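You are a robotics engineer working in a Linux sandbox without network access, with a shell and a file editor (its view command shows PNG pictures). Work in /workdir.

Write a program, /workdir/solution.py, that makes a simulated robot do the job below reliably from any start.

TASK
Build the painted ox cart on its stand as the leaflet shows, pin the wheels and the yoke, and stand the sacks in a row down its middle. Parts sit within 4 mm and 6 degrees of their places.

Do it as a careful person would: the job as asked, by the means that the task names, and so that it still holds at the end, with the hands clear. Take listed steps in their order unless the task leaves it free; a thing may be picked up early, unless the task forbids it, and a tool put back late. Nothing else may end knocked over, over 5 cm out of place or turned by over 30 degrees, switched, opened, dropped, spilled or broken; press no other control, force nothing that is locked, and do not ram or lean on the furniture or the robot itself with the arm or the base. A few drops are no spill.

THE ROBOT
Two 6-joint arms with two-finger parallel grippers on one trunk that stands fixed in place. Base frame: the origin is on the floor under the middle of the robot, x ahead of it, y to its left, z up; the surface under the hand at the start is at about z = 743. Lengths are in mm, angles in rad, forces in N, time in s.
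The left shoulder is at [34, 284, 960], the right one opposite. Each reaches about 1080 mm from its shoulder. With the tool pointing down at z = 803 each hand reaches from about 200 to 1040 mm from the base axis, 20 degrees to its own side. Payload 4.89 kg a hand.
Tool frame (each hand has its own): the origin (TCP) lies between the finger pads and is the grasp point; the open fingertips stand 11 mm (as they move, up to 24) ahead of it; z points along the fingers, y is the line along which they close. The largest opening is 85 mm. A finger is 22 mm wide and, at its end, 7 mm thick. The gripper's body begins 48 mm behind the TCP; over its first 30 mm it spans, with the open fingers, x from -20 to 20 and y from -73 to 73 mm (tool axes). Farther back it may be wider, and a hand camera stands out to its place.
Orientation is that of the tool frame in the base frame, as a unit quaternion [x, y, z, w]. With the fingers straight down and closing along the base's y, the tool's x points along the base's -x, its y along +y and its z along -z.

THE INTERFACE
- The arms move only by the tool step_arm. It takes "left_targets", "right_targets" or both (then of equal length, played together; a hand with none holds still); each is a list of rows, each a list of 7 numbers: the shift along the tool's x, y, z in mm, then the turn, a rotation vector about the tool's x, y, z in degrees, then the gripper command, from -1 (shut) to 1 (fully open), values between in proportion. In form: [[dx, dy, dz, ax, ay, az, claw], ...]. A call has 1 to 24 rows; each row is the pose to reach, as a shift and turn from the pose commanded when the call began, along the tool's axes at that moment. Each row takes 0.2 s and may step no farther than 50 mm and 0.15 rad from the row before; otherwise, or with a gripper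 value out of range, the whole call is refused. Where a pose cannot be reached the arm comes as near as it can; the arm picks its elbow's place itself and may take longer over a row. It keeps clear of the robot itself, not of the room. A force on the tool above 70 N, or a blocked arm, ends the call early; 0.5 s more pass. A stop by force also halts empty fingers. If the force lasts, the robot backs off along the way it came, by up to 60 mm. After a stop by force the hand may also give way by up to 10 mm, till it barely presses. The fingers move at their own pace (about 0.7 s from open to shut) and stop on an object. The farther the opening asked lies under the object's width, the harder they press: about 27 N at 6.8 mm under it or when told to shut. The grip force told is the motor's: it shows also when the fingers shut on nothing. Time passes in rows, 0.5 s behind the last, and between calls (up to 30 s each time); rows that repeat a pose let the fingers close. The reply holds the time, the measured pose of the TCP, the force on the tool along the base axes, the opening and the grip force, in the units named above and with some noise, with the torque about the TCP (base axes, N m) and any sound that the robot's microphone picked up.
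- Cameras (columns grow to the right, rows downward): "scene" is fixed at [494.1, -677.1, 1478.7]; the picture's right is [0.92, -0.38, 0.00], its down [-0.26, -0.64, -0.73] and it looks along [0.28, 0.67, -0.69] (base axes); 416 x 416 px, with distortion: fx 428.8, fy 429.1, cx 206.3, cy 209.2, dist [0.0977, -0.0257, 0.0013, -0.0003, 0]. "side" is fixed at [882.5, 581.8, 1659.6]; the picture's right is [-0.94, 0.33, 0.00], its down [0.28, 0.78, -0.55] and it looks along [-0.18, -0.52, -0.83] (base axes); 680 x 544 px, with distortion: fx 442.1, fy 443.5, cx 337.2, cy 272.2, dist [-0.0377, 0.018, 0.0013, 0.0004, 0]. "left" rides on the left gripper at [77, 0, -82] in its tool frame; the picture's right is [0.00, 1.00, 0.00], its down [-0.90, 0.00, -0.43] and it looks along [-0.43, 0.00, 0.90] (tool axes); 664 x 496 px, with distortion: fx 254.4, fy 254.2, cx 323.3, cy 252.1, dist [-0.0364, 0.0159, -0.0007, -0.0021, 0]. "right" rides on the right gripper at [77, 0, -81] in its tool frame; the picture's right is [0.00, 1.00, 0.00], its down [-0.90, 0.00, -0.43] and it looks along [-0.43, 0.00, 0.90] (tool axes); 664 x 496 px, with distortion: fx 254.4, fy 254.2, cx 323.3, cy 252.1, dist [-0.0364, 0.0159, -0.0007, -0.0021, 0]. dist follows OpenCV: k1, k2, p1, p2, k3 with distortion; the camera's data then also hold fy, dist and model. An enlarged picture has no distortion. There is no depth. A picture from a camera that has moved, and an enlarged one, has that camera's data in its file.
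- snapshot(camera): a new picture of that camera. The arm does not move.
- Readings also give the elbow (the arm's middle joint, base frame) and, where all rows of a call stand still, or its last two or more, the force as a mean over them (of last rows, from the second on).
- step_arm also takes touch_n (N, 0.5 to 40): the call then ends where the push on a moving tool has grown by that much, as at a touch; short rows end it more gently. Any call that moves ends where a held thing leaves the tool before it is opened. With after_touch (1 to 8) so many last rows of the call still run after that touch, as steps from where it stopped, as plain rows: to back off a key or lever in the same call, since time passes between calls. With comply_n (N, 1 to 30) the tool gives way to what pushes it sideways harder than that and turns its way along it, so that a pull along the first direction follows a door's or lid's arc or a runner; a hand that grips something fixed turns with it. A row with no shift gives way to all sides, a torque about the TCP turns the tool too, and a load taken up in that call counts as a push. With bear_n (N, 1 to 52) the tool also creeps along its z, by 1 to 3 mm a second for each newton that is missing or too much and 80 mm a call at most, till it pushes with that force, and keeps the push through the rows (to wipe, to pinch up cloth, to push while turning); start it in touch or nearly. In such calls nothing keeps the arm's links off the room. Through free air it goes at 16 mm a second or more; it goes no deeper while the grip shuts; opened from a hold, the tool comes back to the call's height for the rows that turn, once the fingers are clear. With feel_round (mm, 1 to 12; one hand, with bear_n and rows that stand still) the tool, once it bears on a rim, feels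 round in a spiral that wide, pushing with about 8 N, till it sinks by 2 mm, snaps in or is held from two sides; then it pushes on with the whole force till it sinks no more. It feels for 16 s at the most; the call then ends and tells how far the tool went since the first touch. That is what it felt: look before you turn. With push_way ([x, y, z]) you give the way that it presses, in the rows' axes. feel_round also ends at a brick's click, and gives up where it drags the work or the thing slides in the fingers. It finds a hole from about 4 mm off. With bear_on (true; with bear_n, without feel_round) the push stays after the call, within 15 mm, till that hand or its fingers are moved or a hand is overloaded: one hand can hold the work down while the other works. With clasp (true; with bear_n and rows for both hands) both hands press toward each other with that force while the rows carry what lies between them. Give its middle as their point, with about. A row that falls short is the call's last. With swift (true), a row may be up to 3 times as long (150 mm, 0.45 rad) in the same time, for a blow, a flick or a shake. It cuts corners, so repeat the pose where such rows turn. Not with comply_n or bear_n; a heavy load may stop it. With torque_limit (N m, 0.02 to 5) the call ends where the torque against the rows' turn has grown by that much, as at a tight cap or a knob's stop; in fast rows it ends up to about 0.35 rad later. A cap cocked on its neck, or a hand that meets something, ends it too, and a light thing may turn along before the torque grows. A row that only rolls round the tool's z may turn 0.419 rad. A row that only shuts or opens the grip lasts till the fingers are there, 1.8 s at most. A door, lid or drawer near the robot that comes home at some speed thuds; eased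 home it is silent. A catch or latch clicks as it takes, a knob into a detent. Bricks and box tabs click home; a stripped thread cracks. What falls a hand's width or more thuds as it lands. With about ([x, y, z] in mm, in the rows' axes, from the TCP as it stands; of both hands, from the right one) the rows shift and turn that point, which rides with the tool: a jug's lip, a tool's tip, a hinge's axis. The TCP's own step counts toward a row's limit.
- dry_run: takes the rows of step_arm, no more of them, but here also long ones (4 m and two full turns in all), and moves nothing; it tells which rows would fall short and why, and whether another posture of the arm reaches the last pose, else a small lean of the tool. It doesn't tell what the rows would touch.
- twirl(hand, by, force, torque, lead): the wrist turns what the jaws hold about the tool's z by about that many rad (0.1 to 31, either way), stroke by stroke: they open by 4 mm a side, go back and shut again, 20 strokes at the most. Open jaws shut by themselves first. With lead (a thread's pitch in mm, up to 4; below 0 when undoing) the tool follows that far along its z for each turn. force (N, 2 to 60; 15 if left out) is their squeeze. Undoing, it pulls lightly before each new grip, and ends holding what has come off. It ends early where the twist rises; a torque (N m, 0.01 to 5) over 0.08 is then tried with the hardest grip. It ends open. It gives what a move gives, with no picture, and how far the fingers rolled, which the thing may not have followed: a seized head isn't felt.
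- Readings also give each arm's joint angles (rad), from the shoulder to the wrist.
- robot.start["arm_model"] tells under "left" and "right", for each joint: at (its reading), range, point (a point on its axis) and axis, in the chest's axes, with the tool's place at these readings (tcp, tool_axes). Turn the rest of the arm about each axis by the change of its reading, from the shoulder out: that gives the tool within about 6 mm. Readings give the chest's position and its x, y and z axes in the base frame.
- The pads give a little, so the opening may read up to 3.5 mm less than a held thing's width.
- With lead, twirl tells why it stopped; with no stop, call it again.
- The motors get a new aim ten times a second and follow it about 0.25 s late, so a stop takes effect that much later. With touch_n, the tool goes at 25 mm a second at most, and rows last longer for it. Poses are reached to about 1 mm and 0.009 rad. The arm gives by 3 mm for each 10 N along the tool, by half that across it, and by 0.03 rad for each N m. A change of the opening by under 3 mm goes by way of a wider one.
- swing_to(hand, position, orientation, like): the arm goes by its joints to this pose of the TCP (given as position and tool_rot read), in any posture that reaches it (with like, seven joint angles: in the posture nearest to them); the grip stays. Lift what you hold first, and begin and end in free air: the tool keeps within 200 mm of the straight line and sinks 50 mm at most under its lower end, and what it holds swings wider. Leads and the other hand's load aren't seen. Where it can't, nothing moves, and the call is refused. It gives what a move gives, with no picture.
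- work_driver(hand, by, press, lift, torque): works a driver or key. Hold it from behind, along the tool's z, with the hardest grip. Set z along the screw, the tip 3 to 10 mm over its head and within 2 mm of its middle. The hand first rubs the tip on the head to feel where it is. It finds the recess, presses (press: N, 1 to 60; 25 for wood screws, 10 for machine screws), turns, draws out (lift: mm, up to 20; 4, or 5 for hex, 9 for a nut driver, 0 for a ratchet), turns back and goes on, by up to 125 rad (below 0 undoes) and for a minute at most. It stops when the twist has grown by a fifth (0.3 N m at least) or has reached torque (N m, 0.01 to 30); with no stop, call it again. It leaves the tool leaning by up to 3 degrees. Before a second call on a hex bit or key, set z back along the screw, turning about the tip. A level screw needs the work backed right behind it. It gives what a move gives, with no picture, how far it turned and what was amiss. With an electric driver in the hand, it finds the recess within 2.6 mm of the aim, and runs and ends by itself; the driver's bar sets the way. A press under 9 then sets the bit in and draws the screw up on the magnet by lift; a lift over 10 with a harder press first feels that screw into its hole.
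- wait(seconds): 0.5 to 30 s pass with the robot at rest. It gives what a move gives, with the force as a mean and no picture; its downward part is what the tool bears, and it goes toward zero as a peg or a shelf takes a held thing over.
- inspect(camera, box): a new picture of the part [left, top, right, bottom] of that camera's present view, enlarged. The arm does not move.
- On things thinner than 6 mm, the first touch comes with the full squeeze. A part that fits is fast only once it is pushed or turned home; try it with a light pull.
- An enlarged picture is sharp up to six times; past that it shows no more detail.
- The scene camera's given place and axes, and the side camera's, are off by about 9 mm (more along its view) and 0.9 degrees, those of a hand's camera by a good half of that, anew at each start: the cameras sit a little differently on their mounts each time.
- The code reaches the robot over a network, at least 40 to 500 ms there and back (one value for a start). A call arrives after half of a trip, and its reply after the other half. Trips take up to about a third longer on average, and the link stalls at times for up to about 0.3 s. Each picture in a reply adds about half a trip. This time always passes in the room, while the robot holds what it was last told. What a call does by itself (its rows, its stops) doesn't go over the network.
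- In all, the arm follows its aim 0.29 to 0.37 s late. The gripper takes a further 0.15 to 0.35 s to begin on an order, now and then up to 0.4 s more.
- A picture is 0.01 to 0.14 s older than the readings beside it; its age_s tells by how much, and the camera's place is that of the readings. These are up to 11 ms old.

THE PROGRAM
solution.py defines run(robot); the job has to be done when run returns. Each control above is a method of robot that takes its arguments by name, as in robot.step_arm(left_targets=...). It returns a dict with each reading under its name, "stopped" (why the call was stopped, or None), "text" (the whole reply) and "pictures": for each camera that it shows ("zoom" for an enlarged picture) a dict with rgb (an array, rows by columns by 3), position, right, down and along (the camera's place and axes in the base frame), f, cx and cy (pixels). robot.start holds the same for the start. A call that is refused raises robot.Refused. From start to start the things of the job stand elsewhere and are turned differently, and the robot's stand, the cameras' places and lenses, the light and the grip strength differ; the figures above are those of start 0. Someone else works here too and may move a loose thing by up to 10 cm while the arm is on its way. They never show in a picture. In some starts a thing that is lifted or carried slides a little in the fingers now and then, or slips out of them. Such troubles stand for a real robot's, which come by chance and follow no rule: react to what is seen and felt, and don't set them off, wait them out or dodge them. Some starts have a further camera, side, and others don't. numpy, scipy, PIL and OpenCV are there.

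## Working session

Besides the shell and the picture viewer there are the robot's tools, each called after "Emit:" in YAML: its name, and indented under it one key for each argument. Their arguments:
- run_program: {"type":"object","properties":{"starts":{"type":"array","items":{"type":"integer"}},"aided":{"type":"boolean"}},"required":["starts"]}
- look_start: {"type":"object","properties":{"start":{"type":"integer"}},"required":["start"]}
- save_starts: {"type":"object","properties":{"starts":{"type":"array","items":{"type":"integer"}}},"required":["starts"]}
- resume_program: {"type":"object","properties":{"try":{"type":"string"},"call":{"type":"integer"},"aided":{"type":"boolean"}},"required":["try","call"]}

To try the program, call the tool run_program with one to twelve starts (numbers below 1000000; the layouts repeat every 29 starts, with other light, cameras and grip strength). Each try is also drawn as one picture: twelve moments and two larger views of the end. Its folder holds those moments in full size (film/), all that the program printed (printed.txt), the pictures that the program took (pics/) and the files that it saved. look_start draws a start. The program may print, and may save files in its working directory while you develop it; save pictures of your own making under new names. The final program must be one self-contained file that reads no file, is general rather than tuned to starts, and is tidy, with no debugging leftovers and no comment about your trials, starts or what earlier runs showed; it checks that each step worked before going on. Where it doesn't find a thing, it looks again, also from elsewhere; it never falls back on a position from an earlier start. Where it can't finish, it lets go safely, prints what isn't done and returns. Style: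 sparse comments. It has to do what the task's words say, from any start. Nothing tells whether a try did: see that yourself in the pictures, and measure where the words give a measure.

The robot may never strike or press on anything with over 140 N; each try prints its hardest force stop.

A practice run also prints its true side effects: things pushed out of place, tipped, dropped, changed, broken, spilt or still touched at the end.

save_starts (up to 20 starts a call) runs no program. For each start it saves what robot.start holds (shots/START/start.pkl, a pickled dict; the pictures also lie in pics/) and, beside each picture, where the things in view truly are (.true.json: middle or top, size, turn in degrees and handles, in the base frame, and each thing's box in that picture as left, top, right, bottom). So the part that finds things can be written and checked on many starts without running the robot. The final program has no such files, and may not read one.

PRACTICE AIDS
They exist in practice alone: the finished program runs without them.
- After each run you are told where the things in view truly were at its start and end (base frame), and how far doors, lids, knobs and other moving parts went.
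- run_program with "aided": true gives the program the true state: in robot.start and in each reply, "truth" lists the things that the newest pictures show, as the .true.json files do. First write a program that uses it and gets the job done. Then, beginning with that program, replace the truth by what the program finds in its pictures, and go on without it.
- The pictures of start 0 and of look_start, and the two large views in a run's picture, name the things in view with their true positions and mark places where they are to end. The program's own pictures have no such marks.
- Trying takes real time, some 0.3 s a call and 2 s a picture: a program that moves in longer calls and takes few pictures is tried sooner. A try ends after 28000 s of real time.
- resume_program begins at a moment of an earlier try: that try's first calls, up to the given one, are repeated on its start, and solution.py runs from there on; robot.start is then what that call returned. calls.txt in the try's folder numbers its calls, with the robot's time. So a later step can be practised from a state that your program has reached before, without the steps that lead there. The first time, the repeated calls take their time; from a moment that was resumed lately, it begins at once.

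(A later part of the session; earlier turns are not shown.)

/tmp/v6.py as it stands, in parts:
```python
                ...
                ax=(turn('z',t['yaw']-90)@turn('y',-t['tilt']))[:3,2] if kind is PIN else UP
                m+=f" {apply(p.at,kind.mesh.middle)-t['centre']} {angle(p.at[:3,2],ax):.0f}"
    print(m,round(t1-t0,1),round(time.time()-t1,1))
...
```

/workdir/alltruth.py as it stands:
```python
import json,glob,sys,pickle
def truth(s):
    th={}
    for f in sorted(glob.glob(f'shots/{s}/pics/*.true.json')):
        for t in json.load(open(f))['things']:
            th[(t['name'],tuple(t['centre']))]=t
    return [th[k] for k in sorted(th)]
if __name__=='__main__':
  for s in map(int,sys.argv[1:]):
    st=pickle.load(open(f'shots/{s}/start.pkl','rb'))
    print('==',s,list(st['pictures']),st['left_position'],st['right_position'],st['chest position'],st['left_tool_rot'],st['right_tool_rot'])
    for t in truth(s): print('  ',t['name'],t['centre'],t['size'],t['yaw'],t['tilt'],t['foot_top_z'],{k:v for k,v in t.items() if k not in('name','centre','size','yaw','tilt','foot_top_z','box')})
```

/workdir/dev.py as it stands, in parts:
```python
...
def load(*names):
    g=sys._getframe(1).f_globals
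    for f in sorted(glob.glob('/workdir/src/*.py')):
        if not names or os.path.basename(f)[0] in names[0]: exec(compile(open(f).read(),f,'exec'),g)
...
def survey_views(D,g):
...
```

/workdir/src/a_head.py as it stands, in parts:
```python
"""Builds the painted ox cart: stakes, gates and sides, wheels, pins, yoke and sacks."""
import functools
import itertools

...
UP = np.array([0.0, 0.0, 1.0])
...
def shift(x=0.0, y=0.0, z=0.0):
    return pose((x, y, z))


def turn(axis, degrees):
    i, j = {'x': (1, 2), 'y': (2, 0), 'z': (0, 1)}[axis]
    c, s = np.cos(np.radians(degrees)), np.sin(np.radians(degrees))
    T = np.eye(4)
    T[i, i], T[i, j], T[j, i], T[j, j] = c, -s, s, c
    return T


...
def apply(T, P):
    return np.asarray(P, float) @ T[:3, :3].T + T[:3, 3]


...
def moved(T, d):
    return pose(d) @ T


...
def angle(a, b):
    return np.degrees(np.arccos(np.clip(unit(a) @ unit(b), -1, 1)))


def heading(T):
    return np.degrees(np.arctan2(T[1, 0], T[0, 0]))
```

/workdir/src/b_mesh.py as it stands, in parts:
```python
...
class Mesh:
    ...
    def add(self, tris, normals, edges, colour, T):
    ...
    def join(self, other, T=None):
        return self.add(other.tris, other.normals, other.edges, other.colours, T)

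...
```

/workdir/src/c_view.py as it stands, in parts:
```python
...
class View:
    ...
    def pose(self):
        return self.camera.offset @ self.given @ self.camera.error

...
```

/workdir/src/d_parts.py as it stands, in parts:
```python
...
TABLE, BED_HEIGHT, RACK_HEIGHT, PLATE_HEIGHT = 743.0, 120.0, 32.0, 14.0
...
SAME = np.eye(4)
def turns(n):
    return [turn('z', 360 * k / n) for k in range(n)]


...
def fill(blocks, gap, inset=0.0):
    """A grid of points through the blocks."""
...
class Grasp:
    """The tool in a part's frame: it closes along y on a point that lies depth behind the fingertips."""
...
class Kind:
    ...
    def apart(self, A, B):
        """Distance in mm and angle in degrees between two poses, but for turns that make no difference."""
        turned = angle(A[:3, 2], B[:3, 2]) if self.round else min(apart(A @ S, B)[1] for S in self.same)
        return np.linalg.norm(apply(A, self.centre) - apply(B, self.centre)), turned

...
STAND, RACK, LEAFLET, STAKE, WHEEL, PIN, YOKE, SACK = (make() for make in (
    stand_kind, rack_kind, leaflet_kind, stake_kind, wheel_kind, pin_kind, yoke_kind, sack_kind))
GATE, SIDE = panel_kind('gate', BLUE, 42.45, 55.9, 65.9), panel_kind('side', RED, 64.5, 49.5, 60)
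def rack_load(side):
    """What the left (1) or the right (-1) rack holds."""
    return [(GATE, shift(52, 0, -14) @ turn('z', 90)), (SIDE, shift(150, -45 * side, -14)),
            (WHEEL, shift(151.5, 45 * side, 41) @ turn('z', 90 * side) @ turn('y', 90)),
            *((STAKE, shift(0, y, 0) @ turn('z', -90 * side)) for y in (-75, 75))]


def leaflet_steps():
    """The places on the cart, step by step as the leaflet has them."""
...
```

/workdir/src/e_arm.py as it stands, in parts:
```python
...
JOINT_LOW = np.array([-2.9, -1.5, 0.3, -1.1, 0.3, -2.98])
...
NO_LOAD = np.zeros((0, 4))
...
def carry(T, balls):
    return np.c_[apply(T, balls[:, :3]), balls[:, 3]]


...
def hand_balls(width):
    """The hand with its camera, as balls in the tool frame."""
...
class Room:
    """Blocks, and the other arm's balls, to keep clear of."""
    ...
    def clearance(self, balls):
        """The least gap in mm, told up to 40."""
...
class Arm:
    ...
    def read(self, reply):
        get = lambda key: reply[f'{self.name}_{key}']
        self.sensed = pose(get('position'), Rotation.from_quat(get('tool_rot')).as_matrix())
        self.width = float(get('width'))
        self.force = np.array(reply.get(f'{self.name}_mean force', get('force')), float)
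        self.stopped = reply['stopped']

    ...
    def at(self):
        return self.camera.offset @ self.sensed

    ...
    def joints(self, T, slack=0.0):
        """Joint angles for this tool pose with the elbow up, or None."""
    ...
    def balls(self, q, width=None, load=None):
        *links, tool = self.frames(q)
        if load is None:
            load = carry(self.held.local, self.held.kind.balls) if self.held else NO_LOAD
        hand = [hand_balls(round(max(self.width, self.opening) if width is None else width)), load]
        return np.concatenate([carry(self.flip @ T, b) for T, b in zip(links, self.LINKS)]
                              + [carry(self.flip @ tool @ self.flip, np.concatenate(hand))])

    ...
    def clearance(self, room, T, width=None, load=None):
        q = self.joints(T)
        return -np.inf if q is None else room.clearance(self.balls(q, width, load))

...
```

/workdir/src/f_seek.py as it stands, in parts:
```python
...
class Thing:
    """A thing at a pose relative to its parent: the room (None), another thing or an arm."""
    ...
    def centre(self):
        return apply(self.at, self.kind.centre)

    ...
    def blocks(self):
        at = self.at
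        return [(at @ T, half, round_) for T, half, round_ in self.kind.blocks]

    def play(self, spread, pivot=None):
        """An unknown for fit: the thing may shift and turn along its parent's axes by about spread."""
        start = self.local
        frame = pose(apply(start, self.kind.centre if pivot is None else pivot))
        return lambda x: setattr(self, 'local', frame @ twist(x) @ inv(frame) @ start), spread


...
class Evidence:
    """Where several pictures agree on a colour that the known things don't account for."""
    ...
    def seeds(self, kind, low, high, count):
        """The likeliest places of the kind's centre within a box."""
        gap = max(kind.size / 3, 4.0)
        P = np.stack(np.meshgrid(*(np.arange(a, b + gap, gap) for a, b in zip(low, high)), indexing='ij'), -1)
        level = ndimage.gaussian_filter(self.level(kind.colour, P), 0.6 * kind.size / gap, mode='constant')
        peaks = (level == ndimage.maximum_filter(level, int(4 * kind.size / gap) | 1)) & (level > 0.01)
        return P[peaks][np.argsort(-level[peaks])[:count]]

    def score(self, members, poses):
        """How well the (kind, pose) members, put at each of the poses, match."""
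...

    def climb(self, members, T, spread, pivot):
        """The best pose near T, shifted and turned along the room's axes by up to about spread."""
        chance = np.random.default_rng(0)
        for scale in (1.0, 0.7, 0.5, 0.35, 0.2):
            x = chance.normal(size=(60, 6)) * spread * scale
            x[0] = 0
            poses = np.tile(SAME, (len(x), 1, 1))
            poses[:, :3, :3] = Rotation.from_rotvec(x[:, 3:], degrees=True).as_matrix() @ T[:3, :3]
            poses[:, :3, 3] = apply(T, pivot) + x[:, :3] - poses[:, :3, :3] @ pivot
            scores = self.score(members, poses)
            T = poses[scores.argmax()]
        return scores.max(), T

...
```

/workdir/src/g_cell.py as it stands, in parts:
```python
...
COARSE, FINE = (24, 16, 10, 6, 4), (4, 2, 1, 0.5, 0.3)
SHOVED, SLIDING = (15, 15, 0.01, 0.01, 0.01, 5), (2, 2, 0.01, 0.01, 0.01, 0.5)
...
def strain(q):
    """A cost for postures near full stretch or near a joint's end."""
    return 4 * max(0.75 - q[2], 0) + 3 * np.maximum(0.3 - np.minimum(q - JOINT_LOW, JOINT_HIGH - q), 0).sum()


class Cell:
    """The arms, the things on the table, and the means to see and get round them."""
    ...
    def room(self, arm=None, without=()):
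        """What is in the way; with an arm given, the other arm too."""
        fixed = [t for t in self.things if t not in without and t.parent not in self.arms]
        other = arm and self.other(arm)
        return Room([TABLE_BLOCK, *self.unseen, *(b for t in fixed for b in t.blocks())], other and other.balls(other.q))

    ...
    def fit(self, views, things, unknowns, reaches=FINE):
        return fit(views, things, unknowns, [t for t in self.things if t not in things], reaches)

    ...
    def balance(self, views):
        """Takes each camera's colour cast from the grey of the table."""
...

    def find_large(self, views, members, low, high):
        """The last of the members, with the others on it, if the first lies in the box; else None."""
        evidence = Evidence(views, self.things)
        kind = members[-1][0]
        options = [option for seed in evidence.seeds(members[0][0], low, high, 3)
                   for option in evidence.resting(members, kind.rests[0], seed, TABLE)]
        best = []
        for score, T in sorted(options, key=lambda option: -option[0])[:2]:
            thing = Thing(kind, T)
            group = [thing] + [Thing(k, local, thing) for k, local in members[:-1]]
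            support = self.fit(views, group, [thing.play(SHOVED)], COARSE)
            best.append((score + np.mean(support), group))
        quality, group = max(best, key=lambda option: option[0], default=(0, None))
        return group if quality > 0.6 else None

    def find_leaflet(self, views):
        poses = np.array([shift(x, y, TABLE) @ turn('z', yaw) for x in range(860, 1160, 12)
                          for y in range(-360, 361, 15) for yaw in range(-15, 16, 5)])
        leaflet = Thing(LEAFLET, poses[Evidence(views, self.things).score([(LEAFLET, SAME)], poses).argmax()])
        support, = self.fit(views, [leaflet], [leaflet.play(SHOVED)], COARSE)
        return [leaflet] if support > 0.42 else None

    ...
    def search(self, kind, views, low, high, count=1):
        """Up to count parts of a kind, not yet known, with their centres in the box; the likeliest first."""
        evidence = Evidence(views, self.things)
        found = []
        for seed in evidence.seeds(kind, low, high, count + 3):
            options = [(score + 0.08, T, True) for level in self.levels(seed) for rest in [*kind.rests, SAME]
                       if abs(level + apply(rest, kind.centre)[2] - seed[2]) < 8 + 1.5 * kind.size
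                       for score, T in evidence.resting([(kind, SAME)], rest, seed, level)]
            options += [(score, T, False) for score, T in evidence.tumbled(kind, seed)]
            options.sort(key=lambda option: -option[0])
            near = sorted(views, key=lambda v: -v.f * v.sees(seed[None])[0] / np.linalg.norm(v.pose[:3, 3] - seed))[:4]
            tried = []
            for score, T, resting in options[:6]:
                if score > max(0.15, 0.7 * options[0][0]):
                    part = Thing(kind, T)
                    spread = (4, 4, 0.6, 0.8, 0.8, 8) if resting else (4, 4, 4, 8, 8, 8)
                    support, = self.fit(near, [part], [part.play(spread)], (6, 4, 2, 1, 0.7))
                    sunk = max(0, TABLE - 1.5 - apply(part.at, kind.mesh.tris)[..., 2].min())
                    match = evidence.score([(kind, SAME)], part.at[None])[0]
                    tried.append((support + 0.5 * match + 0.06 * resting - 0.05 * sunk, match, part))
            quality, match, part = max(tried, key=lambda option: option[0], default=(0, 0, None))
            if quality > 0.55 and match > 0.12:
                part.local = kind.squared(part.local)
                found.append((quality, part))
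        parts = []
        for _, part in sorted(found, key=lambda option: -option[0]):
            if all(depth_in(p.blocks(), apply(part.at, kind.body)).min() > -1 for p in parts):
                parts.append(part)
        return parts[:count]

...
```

View /tmp/a.png

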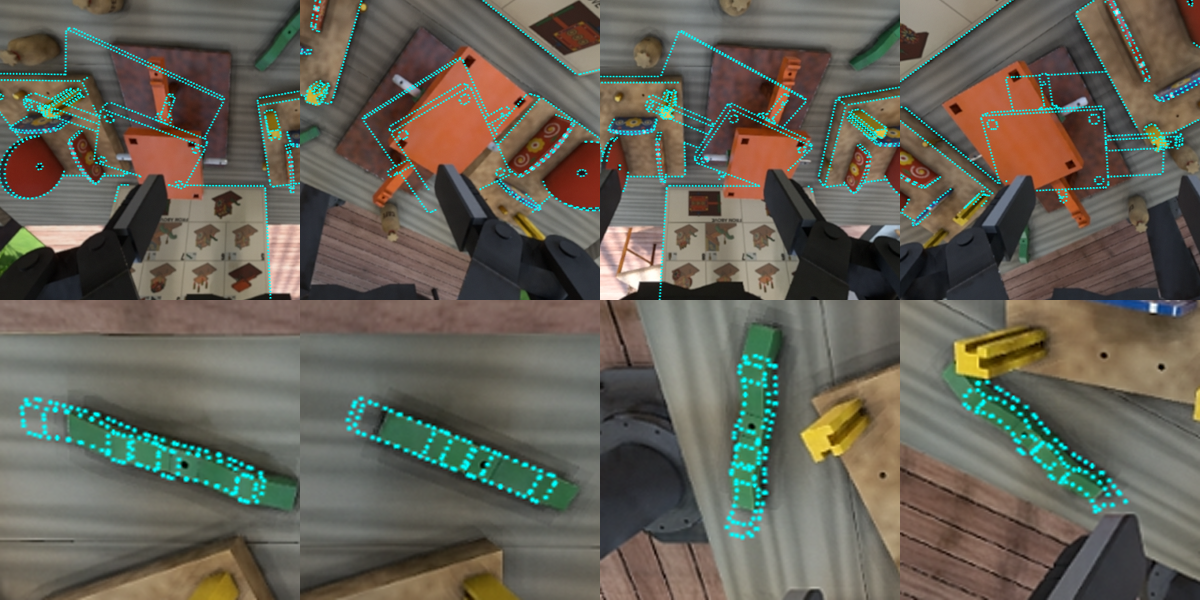

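```bash
cd /workdir && python3 - <<'E'
p='src/f_seek.py';s=open(p).read()
old=s[s.index("    def climb(self"):]
new='''    def climb(self, members, T, resting):
        """The best score and pose near T; what rests only slides and turns on its support."""
        kind, local = members[0]
        pivot = apply(local, kind.centre)
        spread = 0.3 * np.abs(local[:3, :3]) @ np.abs(kind.body - kind.centre).max(0) + 2
        chance = np.random.default_rng(0)
        for scale in (1.0, 1.0, 0.7, 0.5, 0.35, 0.25, 0.15):
            x = chance.normal(size=(60, 6)) * scale
            x[0] = 0
            step = (x[:, :3] * spread) @ T[:3, :3].T * [1, 1, not resting]
            spin = x[:, 3:] * ((0, 0, 7) if resting else 14)
            poses = np.tile(SAME, (len(x), 1, 1))
            poses[:, :3, :3] = Rotation.from_rotvec(spin, degrees=True).as_matrix() @ T[:3, :3]
            poses[:, :3, 3] = apply(T, pivot) + step - poses[:, :3, :3] @ pivot
            scores = self.score(members, poses)
            T = poses[scores.argmax()]
        return scores.max(), T

    def resting(self, members, rest, seed, level, count=2):
        """Poses (score, pose) of members that rest on a level with the first one's centre near seed."""
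        kind, T = members[0]
        upright = len(members) == 1 and kind.round and abs(rest[2, 2]) > 0.999
        poses = np.array([yaw @ rest for yaw in turns(1 if upright else 24)])
        poses[:, :2, 3] = seed[:2] - (poses[:, :3, :3] @ apply(T, kind.centre))[:, :2]
        poses[:, 2, 3] += level
        scores = self.score(members, poses)
        peaks = np.flatnonzero((scores >= np.roll(scores, 1)) & (scores >= np.roll(scores, -1)))
        return [self.climb(members, poses[i], True) for i in peaks[np.argsort(-scores[peaks])[:count]]]

    def tumbled(self, kind, seed, count=3):
        """Poses (score, pose) of a part that is turned any way with its centre near seed."""
        poses = np.tile(SAME, (400, 1, 1))
        poses[:, :3, :3] = Rotation.random(len(poses), random_state=0).as_matrix()
        poses[:, :3, 3] = seed - poses[:, :3, :3] @ kind.centre
        order = list(np.argsort(-self.score([(kind, SAME)], poses)))
        best = []
        while len(best) < count:
            best.append(poses[order[0]])
            order = [i for i in order if kind.apart(poses[i], best[-1])[1] > 50]
        return [self.climb([(kind, SAME)], T, False) for T in best]


'''
s=s.replace(old,new);open(p,'w').write(s)
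p='src/g_cell.py';s=open(p).read()
old=s[s.index("    def find_large(self"):s.index("    def find_leaflet")]
new='''    def find_large(self, views, members, low, high):
        """The last of the members, with the others on it, if the first lies in the box; else None."""
        evidence = Evidence(views, self.things)
        kind = members[-1][0]
        options = [option for seed in evidence.seeds(members[0][0], low, high, 3)
                   for option in evidence.resting(members, kind.rests[0], seed, TABLE, 6)]
        for _, T in sorted(options, key=lambda option: -option[0])[:10]:
            thing = Thing(kind, T)
            group = [thing] + [Thing(k, local, thing) for k, local in members[:-1]]
            self.fit(views, group, [thing.play(SHOVED)], COARSE[:3])
            if self.fit(views, group, [thing.play(SHOVED)], COARSE[2:])[0] > 0.55:
                return group
        return None

'''
s=s.replace(old,new);open(p,'w').write(s)
E
sed -i 's/angle(p.at\[:3,2\],ax):.0f/angle(p.at[:3,2],-ax if abs(ax[2])<.5 else ax):.0f/' /tmp/v6.py
./py /tmp/v6.py 0 1 2 3 5 7 11 12 20 21
```

```text
0 FAIL 1
1 FAIL 7
2 FAIL 0
3 stand [-1.19  0.92  0.03] leaflet [968.19  56.39 743.  ] 5
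   yoke 1 [-0.99  1.08 -0.15] 0
   sack 3 [-0.86  1.58 -0.01] 0
   pin 3 [-0.75  0.26  0.47] 0 [-4.53  0.56  0.02] 2 [-1.48 -0.77  0.02] 1 9.7 6.9
5 FAIL 0
7 stand [-0.85  1.28  0.02] leaflet [1015.32   76.35  743.01] 1
   yoke 1 [-0.36  0.78 -0.15] 0
   sack 3 [-0.33  0.97 -0.03] 0
   pin 3 [-0.12  2.12  0.01] 2 [-0.85  2.12  0.46] 0 [-4.14  3.1   0.01] 1 8.6 7.0
11 stand [0.45 0.12 0.02] leaflet [997.82 112.22 743.01] 5
   yoke 1 [ 0.72 -0.84 -0.15] 0
   sack 3 [ 1.06  0.11 -0.02] 0
   pin 3 [ 0.42 -0.77  0.05] 0 [ 0.97 -0.21  0.48] 0 [ 1.19 -0.67 -0.  ] 1 8.3 7.5
12 FAIL 0
20 stand [-0.13 -0.87  0.02] leaflet [1014.52  -43.99  743.01] -2
   yoke 1 [-1.54 -1.42 -0.16] 0
   sack 3 [-0.37 -1.91 -0.01] 0
   pin 3 [-0.37 -0.86  0.03] 0 [-0.42 -1.65  0.45] 0 [-0.95 -1.15  0.01] 2 9.1 7.5
21 stand [ 0.79 -0.82  0.  ] leaflet [1016.16   -3.2   743.  ] -1
   yoke 1 [ 0.82 -0.52 -0.2 ] 0
   sack 3 [ 0.97 -0.25 -0.01] 0
   pin 3 [ 0.73 -0.48  0.01] 0 [ 0.41 -1.05  0.49] 0 [ 3.37 -0.42 -0.9 ] 13 8.4 7.3
```

```bash
cd /workdir && cat > /tmp/v10.py <<'E'
from dev import *; load('abcdefg'); import cv2; from alltruth import truth
g=globals()
for s in (0,2,5,12,21):
    A,views=survey_views(f'runs/010_start{s}',g)
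    class R: start=pickle.load(open(f'shots/{s}/start.pkl','rb'))
    c=Cell(R);c.arms=list(A.values());c.balance(views)
    level = lambda y0, y1, z0, z1: ((WORK_LOW[0], y0, TABLE + z0), (WORK_HIGH[0], y1, TABLE + z1))
    for members,box in (([(STAND, SAME)], level(-400, 400, 90, 130)),(rack_load(1) + [(RACK, SAME)], level(0, 660, 35, 75))):
        evidence = Evidence(views, []);kind = members[-1][0]
        options = [option for seed in evidence.seeds(members[0][0], *box, 3) for option in evidence.resting(members, kind.rests[0], seed, TABLE, 6)]
        m=''
        for sc, T in sorted(options, key=lambda option: -option[0])[:5]:
            thing = Thing(kind, T);group = [thing] + [Thing(k, local, thing) for k, local in members[:-1]]
            a=c.fit(views, group, [thing.play(SHOVED)], COARSE[:3]);b=c.fit(views, group, [thing.play(SHOVED)], COARSE[2:])
            m+=f' | {sc:.2f} {np.mean(a):.2f} {np.mean(b):.2f} {evidence.score(members,thing.at[None])[0]:.2f} {thing.at[0,3]:.0f},{thing.at[1,3]:.0f},{heading(thing.at):.0f}'
        print(s,kind.name,m)
E
./py /tmp/v10.py
```

```text
0 stand  | 0.52 0.81 0.58 0.48 847,3,-8 | 0.48 0.65 0.42 0.46 847,3,172 | 0.47 0.64 0.43 0.46 847,3,171 | 0.45 0.57 0.37 0.39 787,11,-7 | 0.42 0.50 0.29 0.38 802,-21,42
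0 rack  | 0.24 0.68 0.52 0.22 664,266,-1 | 0.12 0.55 0.34 0.12 736,195,94 | 0.11 0.49 0.31 0.10 736,312,-120 | 0.07 0.48 0.29 0.06 691,214,53 | 0.06 0.48 0.29 0.05 699,311,-78
2 stand  | 0.50 0.86 0.55 0.45 822,6,2 | 0.49 0.69 0.43 0.49 821,2,-179 | 0.45 0.52 0.32 0.41 776,-26,63 | 0.44 0.52 0.31 0.42 804,-9,141 | 0.43 0.53 0.33 0.42 804,24,-99
2 rack  | 0.30 0.80 0.61 0.29 716,245,19 | 0.12 0.52 0.35 0.12 768,322,-84 | 0.11 0.51 0.31 0.11 793,230,134 | 0.07 0.49 0.30 0.07 747,215,63 | 0.06 0.51 0.34 0.05 801,290,-142
5 stand  | 0.49 0.78 0.51 0.48 829,-18,1 | 0.47 0.55 0.33 0.45 823,-26,160 | 0.46 0.54 0.33 0.44 816,-6,-90 | 0.45 0.53 0.29 0.44 794,-56,54 | 0.45 0.56 0.33 0.42 814,-3,-99
5 rack  | 0.29 0.71 0.52 0.28 685,199,1 | 0.15 0.54 0.34 0.15 761,137,99 | 0.11 0.50 0.31 0.11 755,256,-104 | 0.08 0.50 0.30 0.07 691,188,34 | 0.08 0.51 0.33 0.07 787,218,-168
12 stand  | 0.58 0.80 0.54 0.60 638,-86,175 | 0.52 0.65 0.44 0.51 635,-86,-7 | 0.49 0.50 0.29 0.46 637,-110,39 | 0.49 0.52 0.31 0.47 614,-108,91 | 0.17 0.61 0.41 0.15 795,153,-2
12 rack  | 0.33 0.84 0.57 0.33 679,155,-1 | 0.17 0.57 0.37 0.16 749,83,93 | 0.17 0.56 0.38 0.17 750,65,81 | 0.13 0.53 0.35 0.13 751,198,-116 | 0.13 0.54 0.37 0.12 740,188,-127
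21 stand  | 0.56 0.94 0.62 0.49 832,-4,-3 | 0.46 0.50 0.28 0.44 795,-27,65 | 0.46 0.49 0.26 0.43 802,9,-70 | 0.46 0.50 0.27 0.44 797,19,-76 | 0.45 0.50 0.27 0.44 836,-20,141
21 rack  | 0.29 0.84 0.60 0.28 743,263,11 | 0.15 0.52 0.33 0.15 830,213,109 | 0.13 0.51 0.32 0.13 804,338,-89 | 0.07 0.44 0.27 0.06 941,305,-166 | 0.06 0.48 0.26 0.06 837,303,-145
```

```bash
cd /workdir && python3 - <<'E'
p='src/g_cell.py';s=open(p).read()
old=s[s.index("        for _, T in sorted(options, key=lambda option: -option[0])[:10]:"):s.index("    def find_leaflet")]
new='''        tried = []
        for _, T in sorted(options, key=lambda option: -option[0])[:5]:
            thing = Thing(kind, T)
            group = [thing] + [Thing(k, local, thing) for k, local in members[:-1]]
            tried.append((np.mean(self.fit(views, group, [thing.play(SHOVED)], COARSE)), group))
        support, group = max(tried, key=lambda option: option[0], default=(0, None))
        return group if support > 0.42 else None

'''
s=s.replace(old,new);open(p,'w').write(s)
E
./py /tmp/v6.py 0 1 2 5 12 21
```

```text
0 stand [-0.91 -1.48  0.01] leaflet [994.15  48.19 743.  ] 2
   yoke 1 [-0.84 -0.89 -0.14] 0
   sack 3 [-0.43 -1.2  -0.03] 0
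   pin 3 [-0.66 -1.51 -0.01] 0 [-1.29 -1.7   0.51] 0 [-1.08 -0.89  0.02] 0 12.0 7.3
1 stand [-1.1   0.38  0.01] leaflet [1007.03    8.16  743.  ] 2
   yoke 1 [-0.95  0.02 -0.21] 0
   sack 3 [-2.04  0.76  0.01] 0
   pin 3 [-1.72 -0.47  0.54] 0 [-1.37 -1.94  0.01] 0 [-1.69  1.5   0.  ] 1 12.4 8.1
2 stand [1.   1.05 0.01] leaflet [1010.65 -108.09  743.01] 1
   yoke 1 [ 0.22  1.19 -0.09] 0
   sack 3 [ 0.87  1.43 -0.  ] 0
   pin 3 [ 0.91  1.85 -0.01] 0 [-0.15  1.62  0.06] 1 [ 0.74  2.08 -0.03] 0 12.2 7.5
5 stand [0.08 0.45 0.01] leaflet [952.62 -43.19 743.  ] 3
   yoke 1 [-0.46  1.26 -0.12] 0
   sack 3 [-0.54  0.77 -0.01] 0
   pin 3 [-0.91  0.87  0.1 ] 1 [-0.67  0.64  0.49] 0 [-0.87  0.41  0.02] 1 11.5 8.7
12 stand [-0.53 -1.16  0.02] leaflet [1003.87  -80.71  743.01] -1
   yoke 1 [ 0.19 -1.62 -0.14] 0
   sack 3 [-0.61 -1.52 -0.  ] 0
   pin 3 [ 0.01 -2.07  0.01] 1 [-0.99 -1.83  0.54] 0 [-0.6  -1.12  0.  ] 0 11.4 7.9
21 stand [ 0.78 -0.82  0.  ] leaflet [1016.16   -3.2   743.  ] -1
   yoke 1 [ 0.82 -0.52 -0.2 ] 0
   sack 3 [ 1.05  0.31 -0.01] 0
   pin 3 [ 0.73 -0.48  0.01] 0 [ 0.41 -1.03  0.49] 0 [ 3.34 -0.42 -0.99] 13 11.4 7.4
```

```bash
cd /workdir && python3 - <<'E'
p='src/a_head.py';s=open(p).read()
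s=s.replace("import functools\n","import collections\nimport functools\n");open(p,'w').write(s)
E
cat > src/h_plan.py <<'E'
# ---------------------------------------------------------------- choosing grasps

BACK, HOVER, RISE = 65.0, 3.5, 30.0
GAPS = (6.0, 3.5, 2.0)
Stance = collections.namedtuple('Stance', 'cost spin gap drop')
Plan = collections.namedtuple('Plan', 'cost arm grasp take put')
NO_STANCE = Stance(np.inf, SAME, 0, 0)
NO_PLAN = Plan(np.inf, None, None, NO_STANCE, NO_STANCE)


def by_cost(option):
    return option[0]


def way_out(seat):
    """The way in which a part leaves its seat, and how far it goes till it is free."""
    if seat.parent is None:
        return UP, 0.0
    if seat.parent.kind is STAND:
        return seat.at[:3, 2], seat.kind.travel
    return UP, max(0.0, -apply(seat.local, seat.kind.mesh.tris)[..., 2].min())


def passage(arm, room, poses, width, limit):
    """The cost of tight gaps and awkward postures at these tool poses; endless if over the limit."""
    cost = 0.0
    for T in poses:
        q = arm.joints(T)
        gap = 0 if q is None else room.clearance(arm.balls(q, width, NO_LOAD))
        cost += np.inf if gap < 0.2 else 1 / (gap + 0.5) + strain(q) / 8
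        if cost >= limit:
            return np.inf
    return cost


def best_stance(arm, room, hold, width, seat, drops=(0,)):
    """How best to have the tool at hold, in the frame of a part that is at seat, and to get there and away."""
    out, travel = way_out(seat)
    hover = out * (travel + HOVER)
    options = []
    for spin, drop in itertools.product(seat.kind.same, drops):
        T = moved(seat.at, out * drop) @ spin @ hold
        q = arm.joints(T) if T[2, 2] < 0.2 and abs(T[2, 1]) < 0.8 else None
        if q is not None:
            options.append((strain(q) + 4 * abs(T[2, 1]) + drop / 3 + 0.1 * abs(q[5]), spin, drop, T))
    best, fitting = NO_STANCE, 0
    for cost, spin, drop, T in sorted(options, key=by_cost):
        if cost >= best.cost or fitting >= 4:
            break
        way = [moved(T, d - out * drop) for d in (out * drop, (hover + out * drop) / 2, hover, hover + RISE * UP)]
        cost += passage(arm, room, way, width, best.cost - cost)
        fitting += np.isfinite(best.cost) and np.isfinite(cost)
        for gap in GAPS:
            total = cost + (GAPS[0] - gap) / 3
            if total < best.cost:
                total += passage(arm, room, [T @ shift(z=-d) for d in (0, 12, 30, BACK)], width + 2 * gap, best.cost - total)
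                best = min(best, Stance(total, spin, gap, drop), key=by_cost)
    return best


class Planner:
    """Plans moves of parts to seats while nothing else moves."""

    def __init__(self, cell):
        self.cell = cell
        self.room = functools.lru_cache(None)(lambda thing: cell.room(without=[thing]))
        self.stance = functools.lru_cache(None)(self.stance)

    def stance(self, arm, grasp, seat, drops=(0,)):
        return best_stance(arm, self.room(seat), grasp.T, grasp.width, seat, drops)

    def move(self, part, seat):
        """The best way to take a part to a seat in one grasp."""
        best = NO_PLAN
        for grasp, arm in itertools.product(part.kind.grasps, self.cell.arms):
            if grasp.cost < best.cost and (grasp.mounts or seat.parent is None):
                take = self.stance(arm, grasp, part)
                if grasp.cost + take.cost < best.cost:
                    put = self.stance(arm, grasp, seat, part.kind.drops if seat.parent else (0,))
                    best = min(best, Plan(grasp.cost + take.cost + put.cost, arm, grasp, take, put), key=by_cost)
        return best

    def share_out(self, parts, seats):
        """The part for the first seat that leaves the easiest ones for the others, with its plan."""
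        plans = {(part, seat): self.move(part, seat) for part in parts for seat in seats[:len(parts)]}
        best = min(itertools.permutations(parts, min(len(parts), len(seats))),
                   key=lambda order: sum(min(plans[pair].cost, 50) for pair in zip(order, seats)))
        return best[0], plans[best[0], seats[0]]


E
cat > /tmp/scene.py <<'E'
from alltruth import truth
def scene(s,g):
    G=type('G',(),g); import numpy as np,pickle
    class R: start=pickle.load(open(f'shots/{s}/start.pkl','rb'))
    return R,truth(s)
E
./py alltruth.py 12 21 | cut -c1-170
```

```text
== 12 ['scene', 'right', 'left', 'side'] [605.3, 135.7, 1060.6] [451.6, -403.4, 1082.9] [0.2, -0.1, 960.1] [0.0, 1.0, 0.0, 0.0] [0.0, 1.0, -0.001, 0.0]
   brass pin [695.0, 306.0, 749.0] [12.0, 12.0, 43.0] -2.0 90 [743.0, 755.0] {}
   brass pin [753.0, -372.0, 770.0] [12.0, 12.0, 43.0] -93.0 0 [749.0, 792.0] {}
   brass pin [896.0, 290.0, 749.0] [12.0, 12.0, 43.0] -6.0 90 [743.0, 755.0] {}
   cart gate [732.0, 155.0, 794.0] [85.0, 6.0, 66.0] -90.0 0 [761.0, 827.0] {}
   cart gate [806.0, -353.0, 794.0] [85.0, 6.0, 66.0] -93.0 0 [761.0, 827.0] {}
   cart side [830.0, 110.0, 791.0] [129.0, 6.0, 60.0] 0.0 0 [761.0, 821.0] {}
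   cart side [906.0, -313.0, 791.0] [129.0, 6.0, 60.0] -3.0 0 [761.0, 821.0] {}
   cart stand [693.0, -91.0, 803.0] [218.0, 290.0, 120.0] 84.0 0 [743.0, 863.0] {}
   grooved stake [680.0, 80.0, 801.0] [20.0, 20.0, 87.0] -90.0 0 [758.0, 845.0] {}
   grooved stake [680.0, 230.0, 801.0] [20.0, 20.0, 87.0] -90.0 0 [758.0, 845.0] {}
   grooved stake [750.0, -425.0, 801.0] [20.0, 20.0, 87.0] 87.0 0 [758.0, 845.0] {}
   grooved stake [757.0, -275.0, 801.0] [20.0, 20.0, 87.0] 87.0 0 [758.0, 845.0] {}
   little coffee sack [660.0, -285.0, 784.0] [40.0, 40.0, 82.0] -7.0 0 [743.0, 825.0] {}
   ox yoke [584.0, 198.0, 756.0] [158.0, 18.0, 26.0] -104.0 0 [743.0, 769.0] {}
   painted wheel [832.0, 212.0, 816.0] [130.0, 130.0, 24.0] 1.0 90 [750.0, 882.0] {}
   painted wheel [902.0, -415.0, 816.0] [130.0, 130.0, 24.0] 177.0 90 [750.0, 882.0] {}
== 21 ['scene', 'right', 'left', 'side'] [564.4, 221.1, 1076.6] [710.8, -348.5, 1022.8] [-0.0, 0.1, 960.1] [0.0, 1.0, 0.0, 0.0] [0.0, 1.0, -0.002, 0.001]
   brass pin [614.0, 325.0, 749.0] [12.0, 12.0, 43.0] 12.0 90 [743.0, 755.0] {}
   brass pin [714.0, -272.0, 770.0] [12.0, 12.0, 43.0] -90.0 0 [749.0, 792.0] {}
   brass pin [899.0, 196.0, 770.0] [12.0, 12.0, 43.0] -140.0 9 [747.0, 792.0] {}
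   cart gate [766.0, -250.0, 794.0] [85.0, 6.0, 66.0] -90.0 0 [761.0, 827.0] {}
   cart gate [795.0, 277.0, 794.0] [85.0, 6.0, 66.0] -79.0 0 [761.0, 827.0] {}
   cart side [864.0, -206.0, 791.0] [129.0, 6.0, 60.0] 0.0 0 [761.0, 821.0] {}
   cart side [900.0, 252.0, 791.0] [129.0, 6.0, 60.0] 11.0 0 [761.0, 821.0] {}
   cart stand [777.0, 1.0, 803.0] [218.0, 290.0, 120.0] -94.0 0 [743.0, 863.0] {}
   grooved stake [713.0, -325.0, 801.0] [20.0, 20.0, 87.0] 90.0 0 [758.0, 845.0] {}
   grooved stake [714.0, -175.0, 801.0] [20.0, 20.0, 87.0] 90.0 0 [758.0, 845.0] {}
   grooved stake [730.0, 341.0, 801.0] [20.0, 20.0, 87.0] -79.0 0 [758.0, 845.0] {}
   grooved stake [759.0, 193.0, 801.0] [20.0, 20.0, 87.0] -79.0 0 [758.0, 845.0] {}
   little coffee sack [562.0, -71.0, 784.0] [40.0, 40.0, 82.0] 133.0 0 [743.0, 825.0] {}
   ox yoke [608.0, 213.0, 756.0] [158.0, 18.0, 26.0] 143.0 0 [743.0, 769.0] {}
   painted wheel [865.0, -308.0, 816.0] [130.0, 130.0, 24.0] 179.0 90 [750.0, 882.0] {}
   painted wheel [882.0, 353.0, 816.0] [130.0, 130.0, 24.0] 12.0 90 [750.0, 882.0] {}
```

```bash
cd /workdir && cat >> dev.py <<'E'
def truth_things(g,s):
    from alltruth import truth
    G=type('G',(),{k:staticmethod(v) if callable(v) else v for k,v in g.items() if not k.startswith('__')});tr=truth(s);N=lambda n:[t for t in tr if t['name']==n]
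    t=N('cart stand')[0];st=G.Thing(G.STAND,G.pose(t['centre'])@G.turn('z',t['yaw']+90)@G.shift(55,0,60));out=[st]
    for side in(1,-1):
        ga=max(N('cart gate'),key=lambda t:side*t['centre'][1])
        rack=G.Thing(G.RACK,G.pose((*ga['centre'][:2],775))@G.turn('z',ga['yaw']+90)@G.shift(-52))
        out+=[rack]+[G.Thing(k,T,rack) for k,T in G.rack_load(side)]
    out.append(G.Thing(G.LEAFLET,G.shift(990,0,743)))
    for t in N('ox yoke'): out.append(G.Thing(G.YOKE,G.pose((*t['centre'][:2],743))@G.turn('z',t['yaw'])))
    for t in N('little coffee sack')[:1]: out.append(G.Thing(G.SACK,G.pose((*t['centre'][:2],743))))
    for t in N('brass pin'): out.append(G.Thing(G.PIN,G.pose(np.add(t['centre'],(0,0,-.5*(t['tilt']<5))))@G.turn('z',t['yaw']-90)@G.turn('y',t['tilt']*(1 if t['tilt']>45 else -1))@G.shift(z=4.5)))
    return out
E
cat > /tmp/p1.py <<'E'
from dev import *; load('abcdefgh')
g=globals()
for s in map(int,sys.argv[1:]):
    class R: start=pickle.load(open(f'shots/{s}/start.pkl','rb'))
    c=Cell(R);c.things=truth_things(g,s);c.stand=c.things[0];c.unseen=[];t0=time.time()
    steps=[(n,sorted([Thing(k,T,c.stand) for T in P],key=lambda t:-t.centre[0])) for n,k,P in leaflet_steps()];seats=[t for n,S in steps for t in S];m=f'{s:2d}';worst=0
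    for i,seat in enumerate(seats):
        parts=[t for t in c.things if t.kind is seat.kind and t.parent is not c.stand];t1=time.time()
        part,p=Planner(c).share_out(parts,[t for t in seats[i:] if t.kind is seat.kind]);worst=max(worst,time.time()-t1)
        m+=f" {seat.kind.name[:2]}"+(f"{p.arm.name[0].upper()}{p.cost:.0f}"+('' if p.take.gap==p.put.gap==6 else f"g{p.take.gap:.0f}{p.put.gap:.0f}")+(f"d{p.put.drop}" if p.put.drop else '') if p.arm else '!!!')
        if seat.kind is SACK: c.things.append(Thing(SACK,seat.local,c.stand))
        else: part.local,part.parent=seat.local,c.stand
    print(m,f'{worst:.1f}s',flush=True)
E
(./py /tmp/p1.py $(seq 0 14) > /tmp/o1 & ./py /tmp/p1.py $(seq 15 28) > /tmp/o2; wait; cat /tmp/o1 /tmp/o2)
```

```text
 0 stL2 stR1 stL0 stR1 ga!!! gaL1 siL1 siR1 whL2 whR2 piL7d5 piR7d5 yoL2 piR4 saL2 saL1 saL2 1.8s
 1 stR1 stL1 stL1 stL0 gaL3 gaR1 siR1 siL1 whR3 whL2 pi!!! piL7d5 yoR3 piR4 saL1 saR1 saL1 0.8s
 2 stR1 stL1 stR1 stL0 ga!!! gaL1 siR1 siL1 whR2 whL2 piR9d5 piL7d5 yoR2 pi!!! saL2 saR1 saL1 1.4s
 3 stR2 stR1 stL0 stR1 ga!!! gaR1 siL1 siR1 whL2 whR2 pi!!! pi!!! yoR2 piR4 saR2 saR1 saR1 0.8s
 4 stR1 stR2 stR1 stL0 ga!!! gaR1 siR1 siL1 whR4 whL2 piR7d5 piL7d5 yoR3 piR4 saR2 saR1 saR1 1.8s
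 5 stR1 stL2 stR1 stL0 ga!!! gaR1 siR1 siL1 whR2 whL2 piR8d5 piL8d5 yoR2 piR4 saR2 saR1 saR1 1.2s
 6 stL1 stL1 stR1 stL0 gaL2 gaL1 siR1 siL1 whR2 whL2 pi!!! piL7d5 yoL3 piR4 saL1 saL1 saL1 1.1s
 7 stL2 stL2 stR1 stL0 ga!!! gaL1 siR1 siL1 whR2 whL2 piR7d5 pi!!! yoL3 piR4 saL2 saL1 saL1 1.9s
 8 stL2 stR1 stL0 stR1 ga!!! gaL1 siL1 siR1 whL2 whR2 piL7d5 piR7d5 yoR3 piR4 saL2 saL1 saL2 2.0s
 9 stL1 stR1 stL0 stR1 gaR3 gaL1 siL1 siR1 whL2 whR2 piL7d5 piL8d10 yoR3 piR4 saL1 saL1 saL1 1.0s
10 stL1 stL1 stL1 stL0 gaL2 gaL1 siR1 siL1 whR2 whL2 piL8d5 piL8d5 yoL2 piR4 saL1 saL1 saL1 1.6s
11 stR2 stL2 stR1 stL0 ga!!! gaL1 siR1 siL1 whR2 whL2 pi!!! piL7d5 yoR3 piR4 saL2 saL1 saL2 1.3s
12 stR1 stR0 stL0 stR1 gaR1 gaL1 siL1 siR1 whL2 whR2 piL9d5 piL9d10 yoR3 piR4 saR1 saR1 saR1 1.4s
13 stR1 stL1 stL1 stL0 gaL3 gaR1 siR1 siL1 whR2 whL2 pi!!! pi!!! yoL3 piR12g44d10 saL2 saR1 saL1 1.7s
14 stR2 stR1 stR0 stR1 gaR4 gaR1 siR1 siR1 whL2 whR3 piL9d5 piR7d5 yoR3 piR4 saR1 saR1 saR1 1.5s
15 stR1 stL1 stR1 stL0 ga!!! gaR1 siR1 siL1 whR2 whL2 piR8d5 piL7d5 yoR3 piR4 saL2 saR1 saL1 1.7s
16 stL2 stR1 stL0 stR1 ga!!! gaR1 siL1 siR1 whL2 whR2 piL7d5 piL8d10 yoR3 piR4 saR2 saR1 saR1 1.4s
17 stR2 stL1 stL1 stL0 gaL3 gaL1 siR1 siL1 whR2 whL2 piR7d5 piL7d5 yoR3 piL13d10 saL1 saL1 saL1 1.0s
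18 stR1 stR2 stR1 stL1 ga!!! gaR1 siR1 siL2 whR2 whL2 piR10d10 piL7d5 yoL3 pi!!! saR2 saR2 saR5g62 1.6s
19 stL1 stR1 stL0 stL1 gaR2 gaL1 siL1 siR1 whL2 whR2 piL7d5 piL8d5 yoR2 piR4 saR1 saL1 saL1 1.3s
20 stL1 stR0 stL0 stR1 gaL1 gaR1 siL1 siR1 whL2 whR2 piR7d10 pi!!! yoL5 pi!!! saL1 saL1 saR2 0.7s
21 stL2 stR1 stL0 stR1 ga!!! gaL1 siL1 siR1 whL2 whR2 piL4 piR7d5 yoL2 piR4 saL2 saL1 saL1 1.8s
22 stL1 stL2 stL0 stL1 gaL3 gaL1 siL1 siR1 whL2 whR2 piL7d5 piR9d5 yoL3 piL11g64d10 saL1 saL1 saL1 0.9s
23 stL2 stR1 stL0 stR1 ga!!! gaL1 siL1 siR1 whL2 whR2 piL7d5 piR7d5 yoL2 piR4 saL2 saL1 saL5g62 1.8s
24 stL2 stL2 stL0 stL1 ga!!! gaL1 siL1 siR2 whL2 whR2 piL7d5 piR7d5 yoR3 piR9d10 saL2 saL1 saL1 1.5s
25 stR2 stR1 stL1 stR1 ga!!! gaR1 siL1 siR1 whL2 whR2 piL7d5 pi!!! yoR2 piR4 saR2 saR1 saR1 1.0s
26 stL2 stL2 stL0 stL1 ga!!! gaL1 siL1 siR2 whL2 whR4 piL7d5 piR9d5 yoL3 pi!!! saL2 saL1 saL1 0.9s
27 stR1 stL2 stR1 stL0 ga!!! gaL1 siR1 siL1 whR2 whL2 pi!!! piL7d5 yoL3 piR4 saL2 saL1 saL1 2.0s
28 stR1 stL1 stR1 stL0 gaR2 gaL1 siR1 siL1 whR2 whL2 piR7d5 pi!!! yoL2 piR4 saR1 saR1 saR1 2.0s
```

```bash
cd /workdir && cat > /tmp/p2.py <<'E'
from dev import *; load('abcdefgh')
g=globals()
for s in map(int,sys.argv[1:]):
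    class R: start=pickle.load(open(f'shots/{s}/start.pkl','rb'))
    c=Cell(R);c.things=truth_things(g,s);c.stand=c.things[0];c.unseen=[];t0=time.time()
    steps=[(n,sorted([Thing(k,T,c.stand) for T in P],key=lambda t:-t.centre[0])) for n,k,P in leaflet_steps()];seats=[t for n,S in steps for t in S]
    c.things=[t for t in c.things if t.parent is None]+[Thing(t.kind,t.local,c.stand) for t in seats[:10]]
    P=Planner(c)
    for part in [t for t in c.things if t.kind is PIN]:
        if abs(part.at[2,2])>.995: continue
        print(s,part.centre.round(),part.at[:3,2].round(1),' '.join(a.name[0]+':'+''.join('.' if not np.isfinite(k:=P.stance(a,gr,part).cost) else str(min(9,int(k))) for gr in PIN.grasps) for a in c.arms),[round(min(P.move(part,t).cost,99)) for t in seats if t.kind is PIN])
print([(round(angle(gr.T[:3,2],-UP)),gr.mounts+0) for gr in PIN.grasps])
E
./py /tmp/p2.py 1 2 3 6 7 11 13 18 20 25 26 27 28 | sed 's/np.int64//g'
```

```text
1 [945. 135. 749.] [-0.1  1.   0. ] l:......222..44..... r:.................. [9, 7, 6]
1 [956.  35. 749.] [ 0.5 -0.8  0. ] l:.................. r:.................. [99, 99, 99]
2 [533.   9. 749.] [ 0.5 -0.9  0. ] l:......222..2122111 r:......222..2122... [7, 7, 6]
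2 [ 558. -223.  749.] [0.6 0.8 0. ] l:...........2.22... r:...........2.22... [9, 9, 7]
2 [584.  91. 749.] [ 0.6 -0.8  0. ] l:............2.2111 r:............2.2... [9, 9, 6]
3 [834. 103. 749.] [1.  0.1 0. ] l:...............222 r:.................. [99, 99, 99]
3 [924. 192. 749.] [0.1 1.  0. ] l:...............445 r:.................. [99, 99, 99]
6 [710. 499. 749.] [0.8 0.5 0. ] l:......1.1..3132121 r:.................. [8, 7, 6]
6 [731. 239. 749.] [ 1.  -0.3  0. ] l:................2. r:.................. [99, 99, 99]
7 [593.   2. 749.] [-1.  -0.1  0. ] l:.....1212221222222 r:.....1212221222121 [7, 7, 5]
7 [885. 193. 749.] [ 1.  -0.3  0. ] l:...............2.2 r:.................. [99, 99, 99]
11 [608. 437. 749.] [0.8 0.6 0. ] l:.....3131.23122111 r:.................. [8, 7, 5]
11 [878. 184. 749.] [-1.  -0.2  0. ] l:.................. r:.................. [99, 99, 99]
13 [ 652. -205.  749.] [-0.  1.  0.] l:......333..3333121 r:......233.33333111 [8, 8, 7]
13 [838. 151. 749.] [-1.  -0.2  0. ] l:.............34... r:.................. [99, 99, 99]
13 [904. 142. 749.] [-0.9 -0.4  0. ] l:..............3445 r:.................. [99, 99, 99]
18 [ 576. -126.  749.] [ 1.  -0.3  0. ] l:.............22111 r:.............22111 [99, 99, 8]
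18 [599.  14. 749.] [0.1 1.  0. ] l:.....1111.11222121 r:.....2111..2122121 [7, 7, 5]
20 [655. 180. 749.] [-0.1 -1.   0. ] l:..............2... r:..............2111 [99, 99, 99]
20 [914. 150. 749.] [1. 0. 0.] l:...............33. r:.................. [99, 99, 99]
25 [812. 370. 749.] [0.1 1.  0. ] l:.....1111.12122111 r:.................. [7, 13, 5]
25 [829.  94. 749.] [ 1.  -0.1  0. ] l:...............42. r:.................. [99, 99, 99]
26 [ 552. -115.  749.] [0.9 0.4 0. ] l:.............22111 r:..............2111 [99, 99, 8]
26 [631. 175. 749.] [ 0.5 -0.8  0. ] l:...........2..2222 r:...........2..2... [9, 9, 7]
26 [728. 538. 749.] [ 0.9 -0.5  0. ] l:......121..2122111 r:.................. [7, 8, 6]
27 [583. 177. 749.] [-0.5 -0.9  0. ] l:.....3121.21122222 r:.....3222.31223111 [7, 7, 6]
27 [916. 194. 749.] [-0.5  0.9  0. ] l:.................. r:.................. [99, 99, 99]
28 [596. 128. 749.] [-0.4 -0.9  0. ] l:.....1111.11122333 r:.....1212.21222111 [7, 7, 5]
28 [ 933. -103.  749.] [ 0.6 -0.8  0. ] l:.................. r:.................. [99, 99, 99]
[(0, (1)), (15, (1)), (15, (1)), (30, (1)), (30, (1)), (45, (1)), (45, (1)), (55, (1)), (55, (1)), (35, (1)), (35, (1)), (70, (1)), (70, (1)), (90, (1)), (90, (1)), (90, (0)), (90, (0)), (90, (0))]
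```

```bash
cd /workdir && cat > /tmp/p3.py <<'E'
from dev import *; load('abcdefgh')
g=globals()
JOINT_LOW[2]=0.02
for s in range(29):
    class R: start=pickle.load(open(f'shots/{s}/start.pkl','rb'))
    c=Cell(R);c.things=truth_things(g,s);c.stand=c.things[0];c.unseen=[]
    steps=[(n,sorted([Thing(k,T,c.stand) for T in P],key=lambda t:-t.centre[0])) for n,k,P in leaflet_steps()];seats=[t for n,S in steps for t in S]
    seat=seats[4];m=f'{s:2d} {seat.centre[:2].round()} {heading(c.stand.at):4.0f} '
    for tilt in (30,45,55,65):
        best=-99
        for a in c.arms:
            for sg in(1,-1):
              for sp in GATE.same:
                T=seat.at@shift(z=73.5)@sp@Grasp((0,0,53),sg*tilt,6,14).T
                k=next((d for d in range(60,-80,-4) if a.joints(moved(T,(d,0,0))) is not None),-99);best=max(best,k)
        m+=f' {best:4d}'
    if seat.centre[0]>880: print(m)
E
./py /tmp/p3.py
```

```text
 0 [919.  -1.]   -8     0   32   52   60
 2 [893.   5.]    2    12   44   60   60
 3 [910. -50.]   -2     8   36   52   60
 4 [906. -29.]    2    -4   20   36   48
 5 [898. -21.]    1     4   32   44   56
 7 [921.  59.]    3     4   28   44   56
 8 [924.  11.]   -1   -24    4   20   32
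11 [933.  49.]    3   -12   16   32   44
14 [ 911. -101.]   -1    20   40   52   60
15 [893.   4.]    1    12   40   56   60
16 [906. -15.]   -2     4   32   48   60
17 [902.  89.]    1    24   48   60   60
18 [958. -29.]    5   -56  -24   -4    8
21 [902.  -8.]   -4     8   40   56   60
22 [897.  90.]   -1    24   44   56   60
23 [934.  12.]   -3   -32    0   16   28
24 [940.  76.]   -1   -20    0   12   20
25 [921. -61.]   -2     0   28   40   52
26 [958. 108.]   -3   -36  -20  -12   -8
27 [909.  29.]    1     0   28   44   56
```

```bash
cd /workdir && cat > /tmp/p4.py <<'E'
from dev import *; load('abcdefgh')
g=globals()
steps=leaflet_steps();room=Room([b for T in steps[0][2] for b in Thing(STAKE,T).blocks()]+STAND.blocks)
seat=steps[1][2][1]
for tilt in (45,50,55,60,65):
    m=f'{tilt} '
    for off,h in ((0,53),(0,57),(10,52),(10,56),(20,51),(20,55)):
        best=[]
        for sg in (1,-1):
            T=seat@Grasp((off,0,h),sg*tilt,6,12).T
            best.append(min(room.clearance(carry(T@shift(z=-d),hand_balls(w))) for w in (6,14) for d in (0,12,30)))
        m+=f' ({off},{h}) {max(best):5.1f}'
    print(m)
for s in range(29):
    T=truth_things(g,s);st=T[0]
    if st.at[0,3]<815: continue
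    rest=[b for t in T[1:] for b in t.blocks()];r=Room(rest)
    P=fill([STAND.blocks[2]],6);P=P[(np.abs(P[:,1])>104)|(P[:,0]<-194)|(P[:,0]>89)]
    print(s,st.at[0,3].round(),[round(r.clearance(np.c_[apply(st.at@shift(-d),P),0*P[:,0]])) for d in (0,15,30,45)],end='; ')
E
./py /tmp/p4.py
```

```text
45  (0,53)  -2.8 (0,57)  -0.6 (10,52)   2.0 (10,56)   4.6 (20,51)   1.9 (20,55)   1.9
50  (0,53)  -5.5 (0,57)  -2.3 (10,52)  -1.1 (10,56)   0.8 (20,51)   1.9 (20,55)   1.9
55  (0,53)  -6.0 (0,57)  -5.4 (10,52)  -4.8 (10,56)  -2.3 (20,51)  -0.7 (20,55)   1.8
60  (0,53)  -6.5 (0,57)  -6.0 (10,52)  -5.5 (10,56)  -5.0 (20,51)  -5.4 (20,55)  -1.8
65  (0,53)  -7.0 (0,57)  -6.5 (10,52)  -6.3 (10,56)  -5.7 (20,51)  -6.5 (20,55)  -6.0
0 849.0 [35, 34, 32, 32]; 2 823.0 [30, 15, 1, -4]; 3 840.0 [38, 23, 8, -7]; 4 836.0 [40, 40, 26, 11]; 5 828.0 [25, 11, 0, -6]; 7 851.0 [23, 16, 1, -1]; 8 854.0 [31, 31, 28, 13]; 11 863.0 [26, 26, 22, 7]; 14 841.0 [24, 26, 26, 26]; 15 823.0 [27, 27, 27, 27]; 16 836.0 [20, 20, 20, 6]; 17 832.0 [30, 16, 1, -14]; 18 888.0 [3, 18, 14, -1]; 21 832.0 [40, 34, 19, 4]; 22 827.0 [38, 27, 12, -3]; 23 864.0 [29, 28, 14, -1]; 24 870.0 [28, 40, 40, 29]; 25 851.0 [40, 35, 33, 33]; 26 888.0 [7, 22, 20, 10]; 27 839.0 [26, 26, 26, 23]; 
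```

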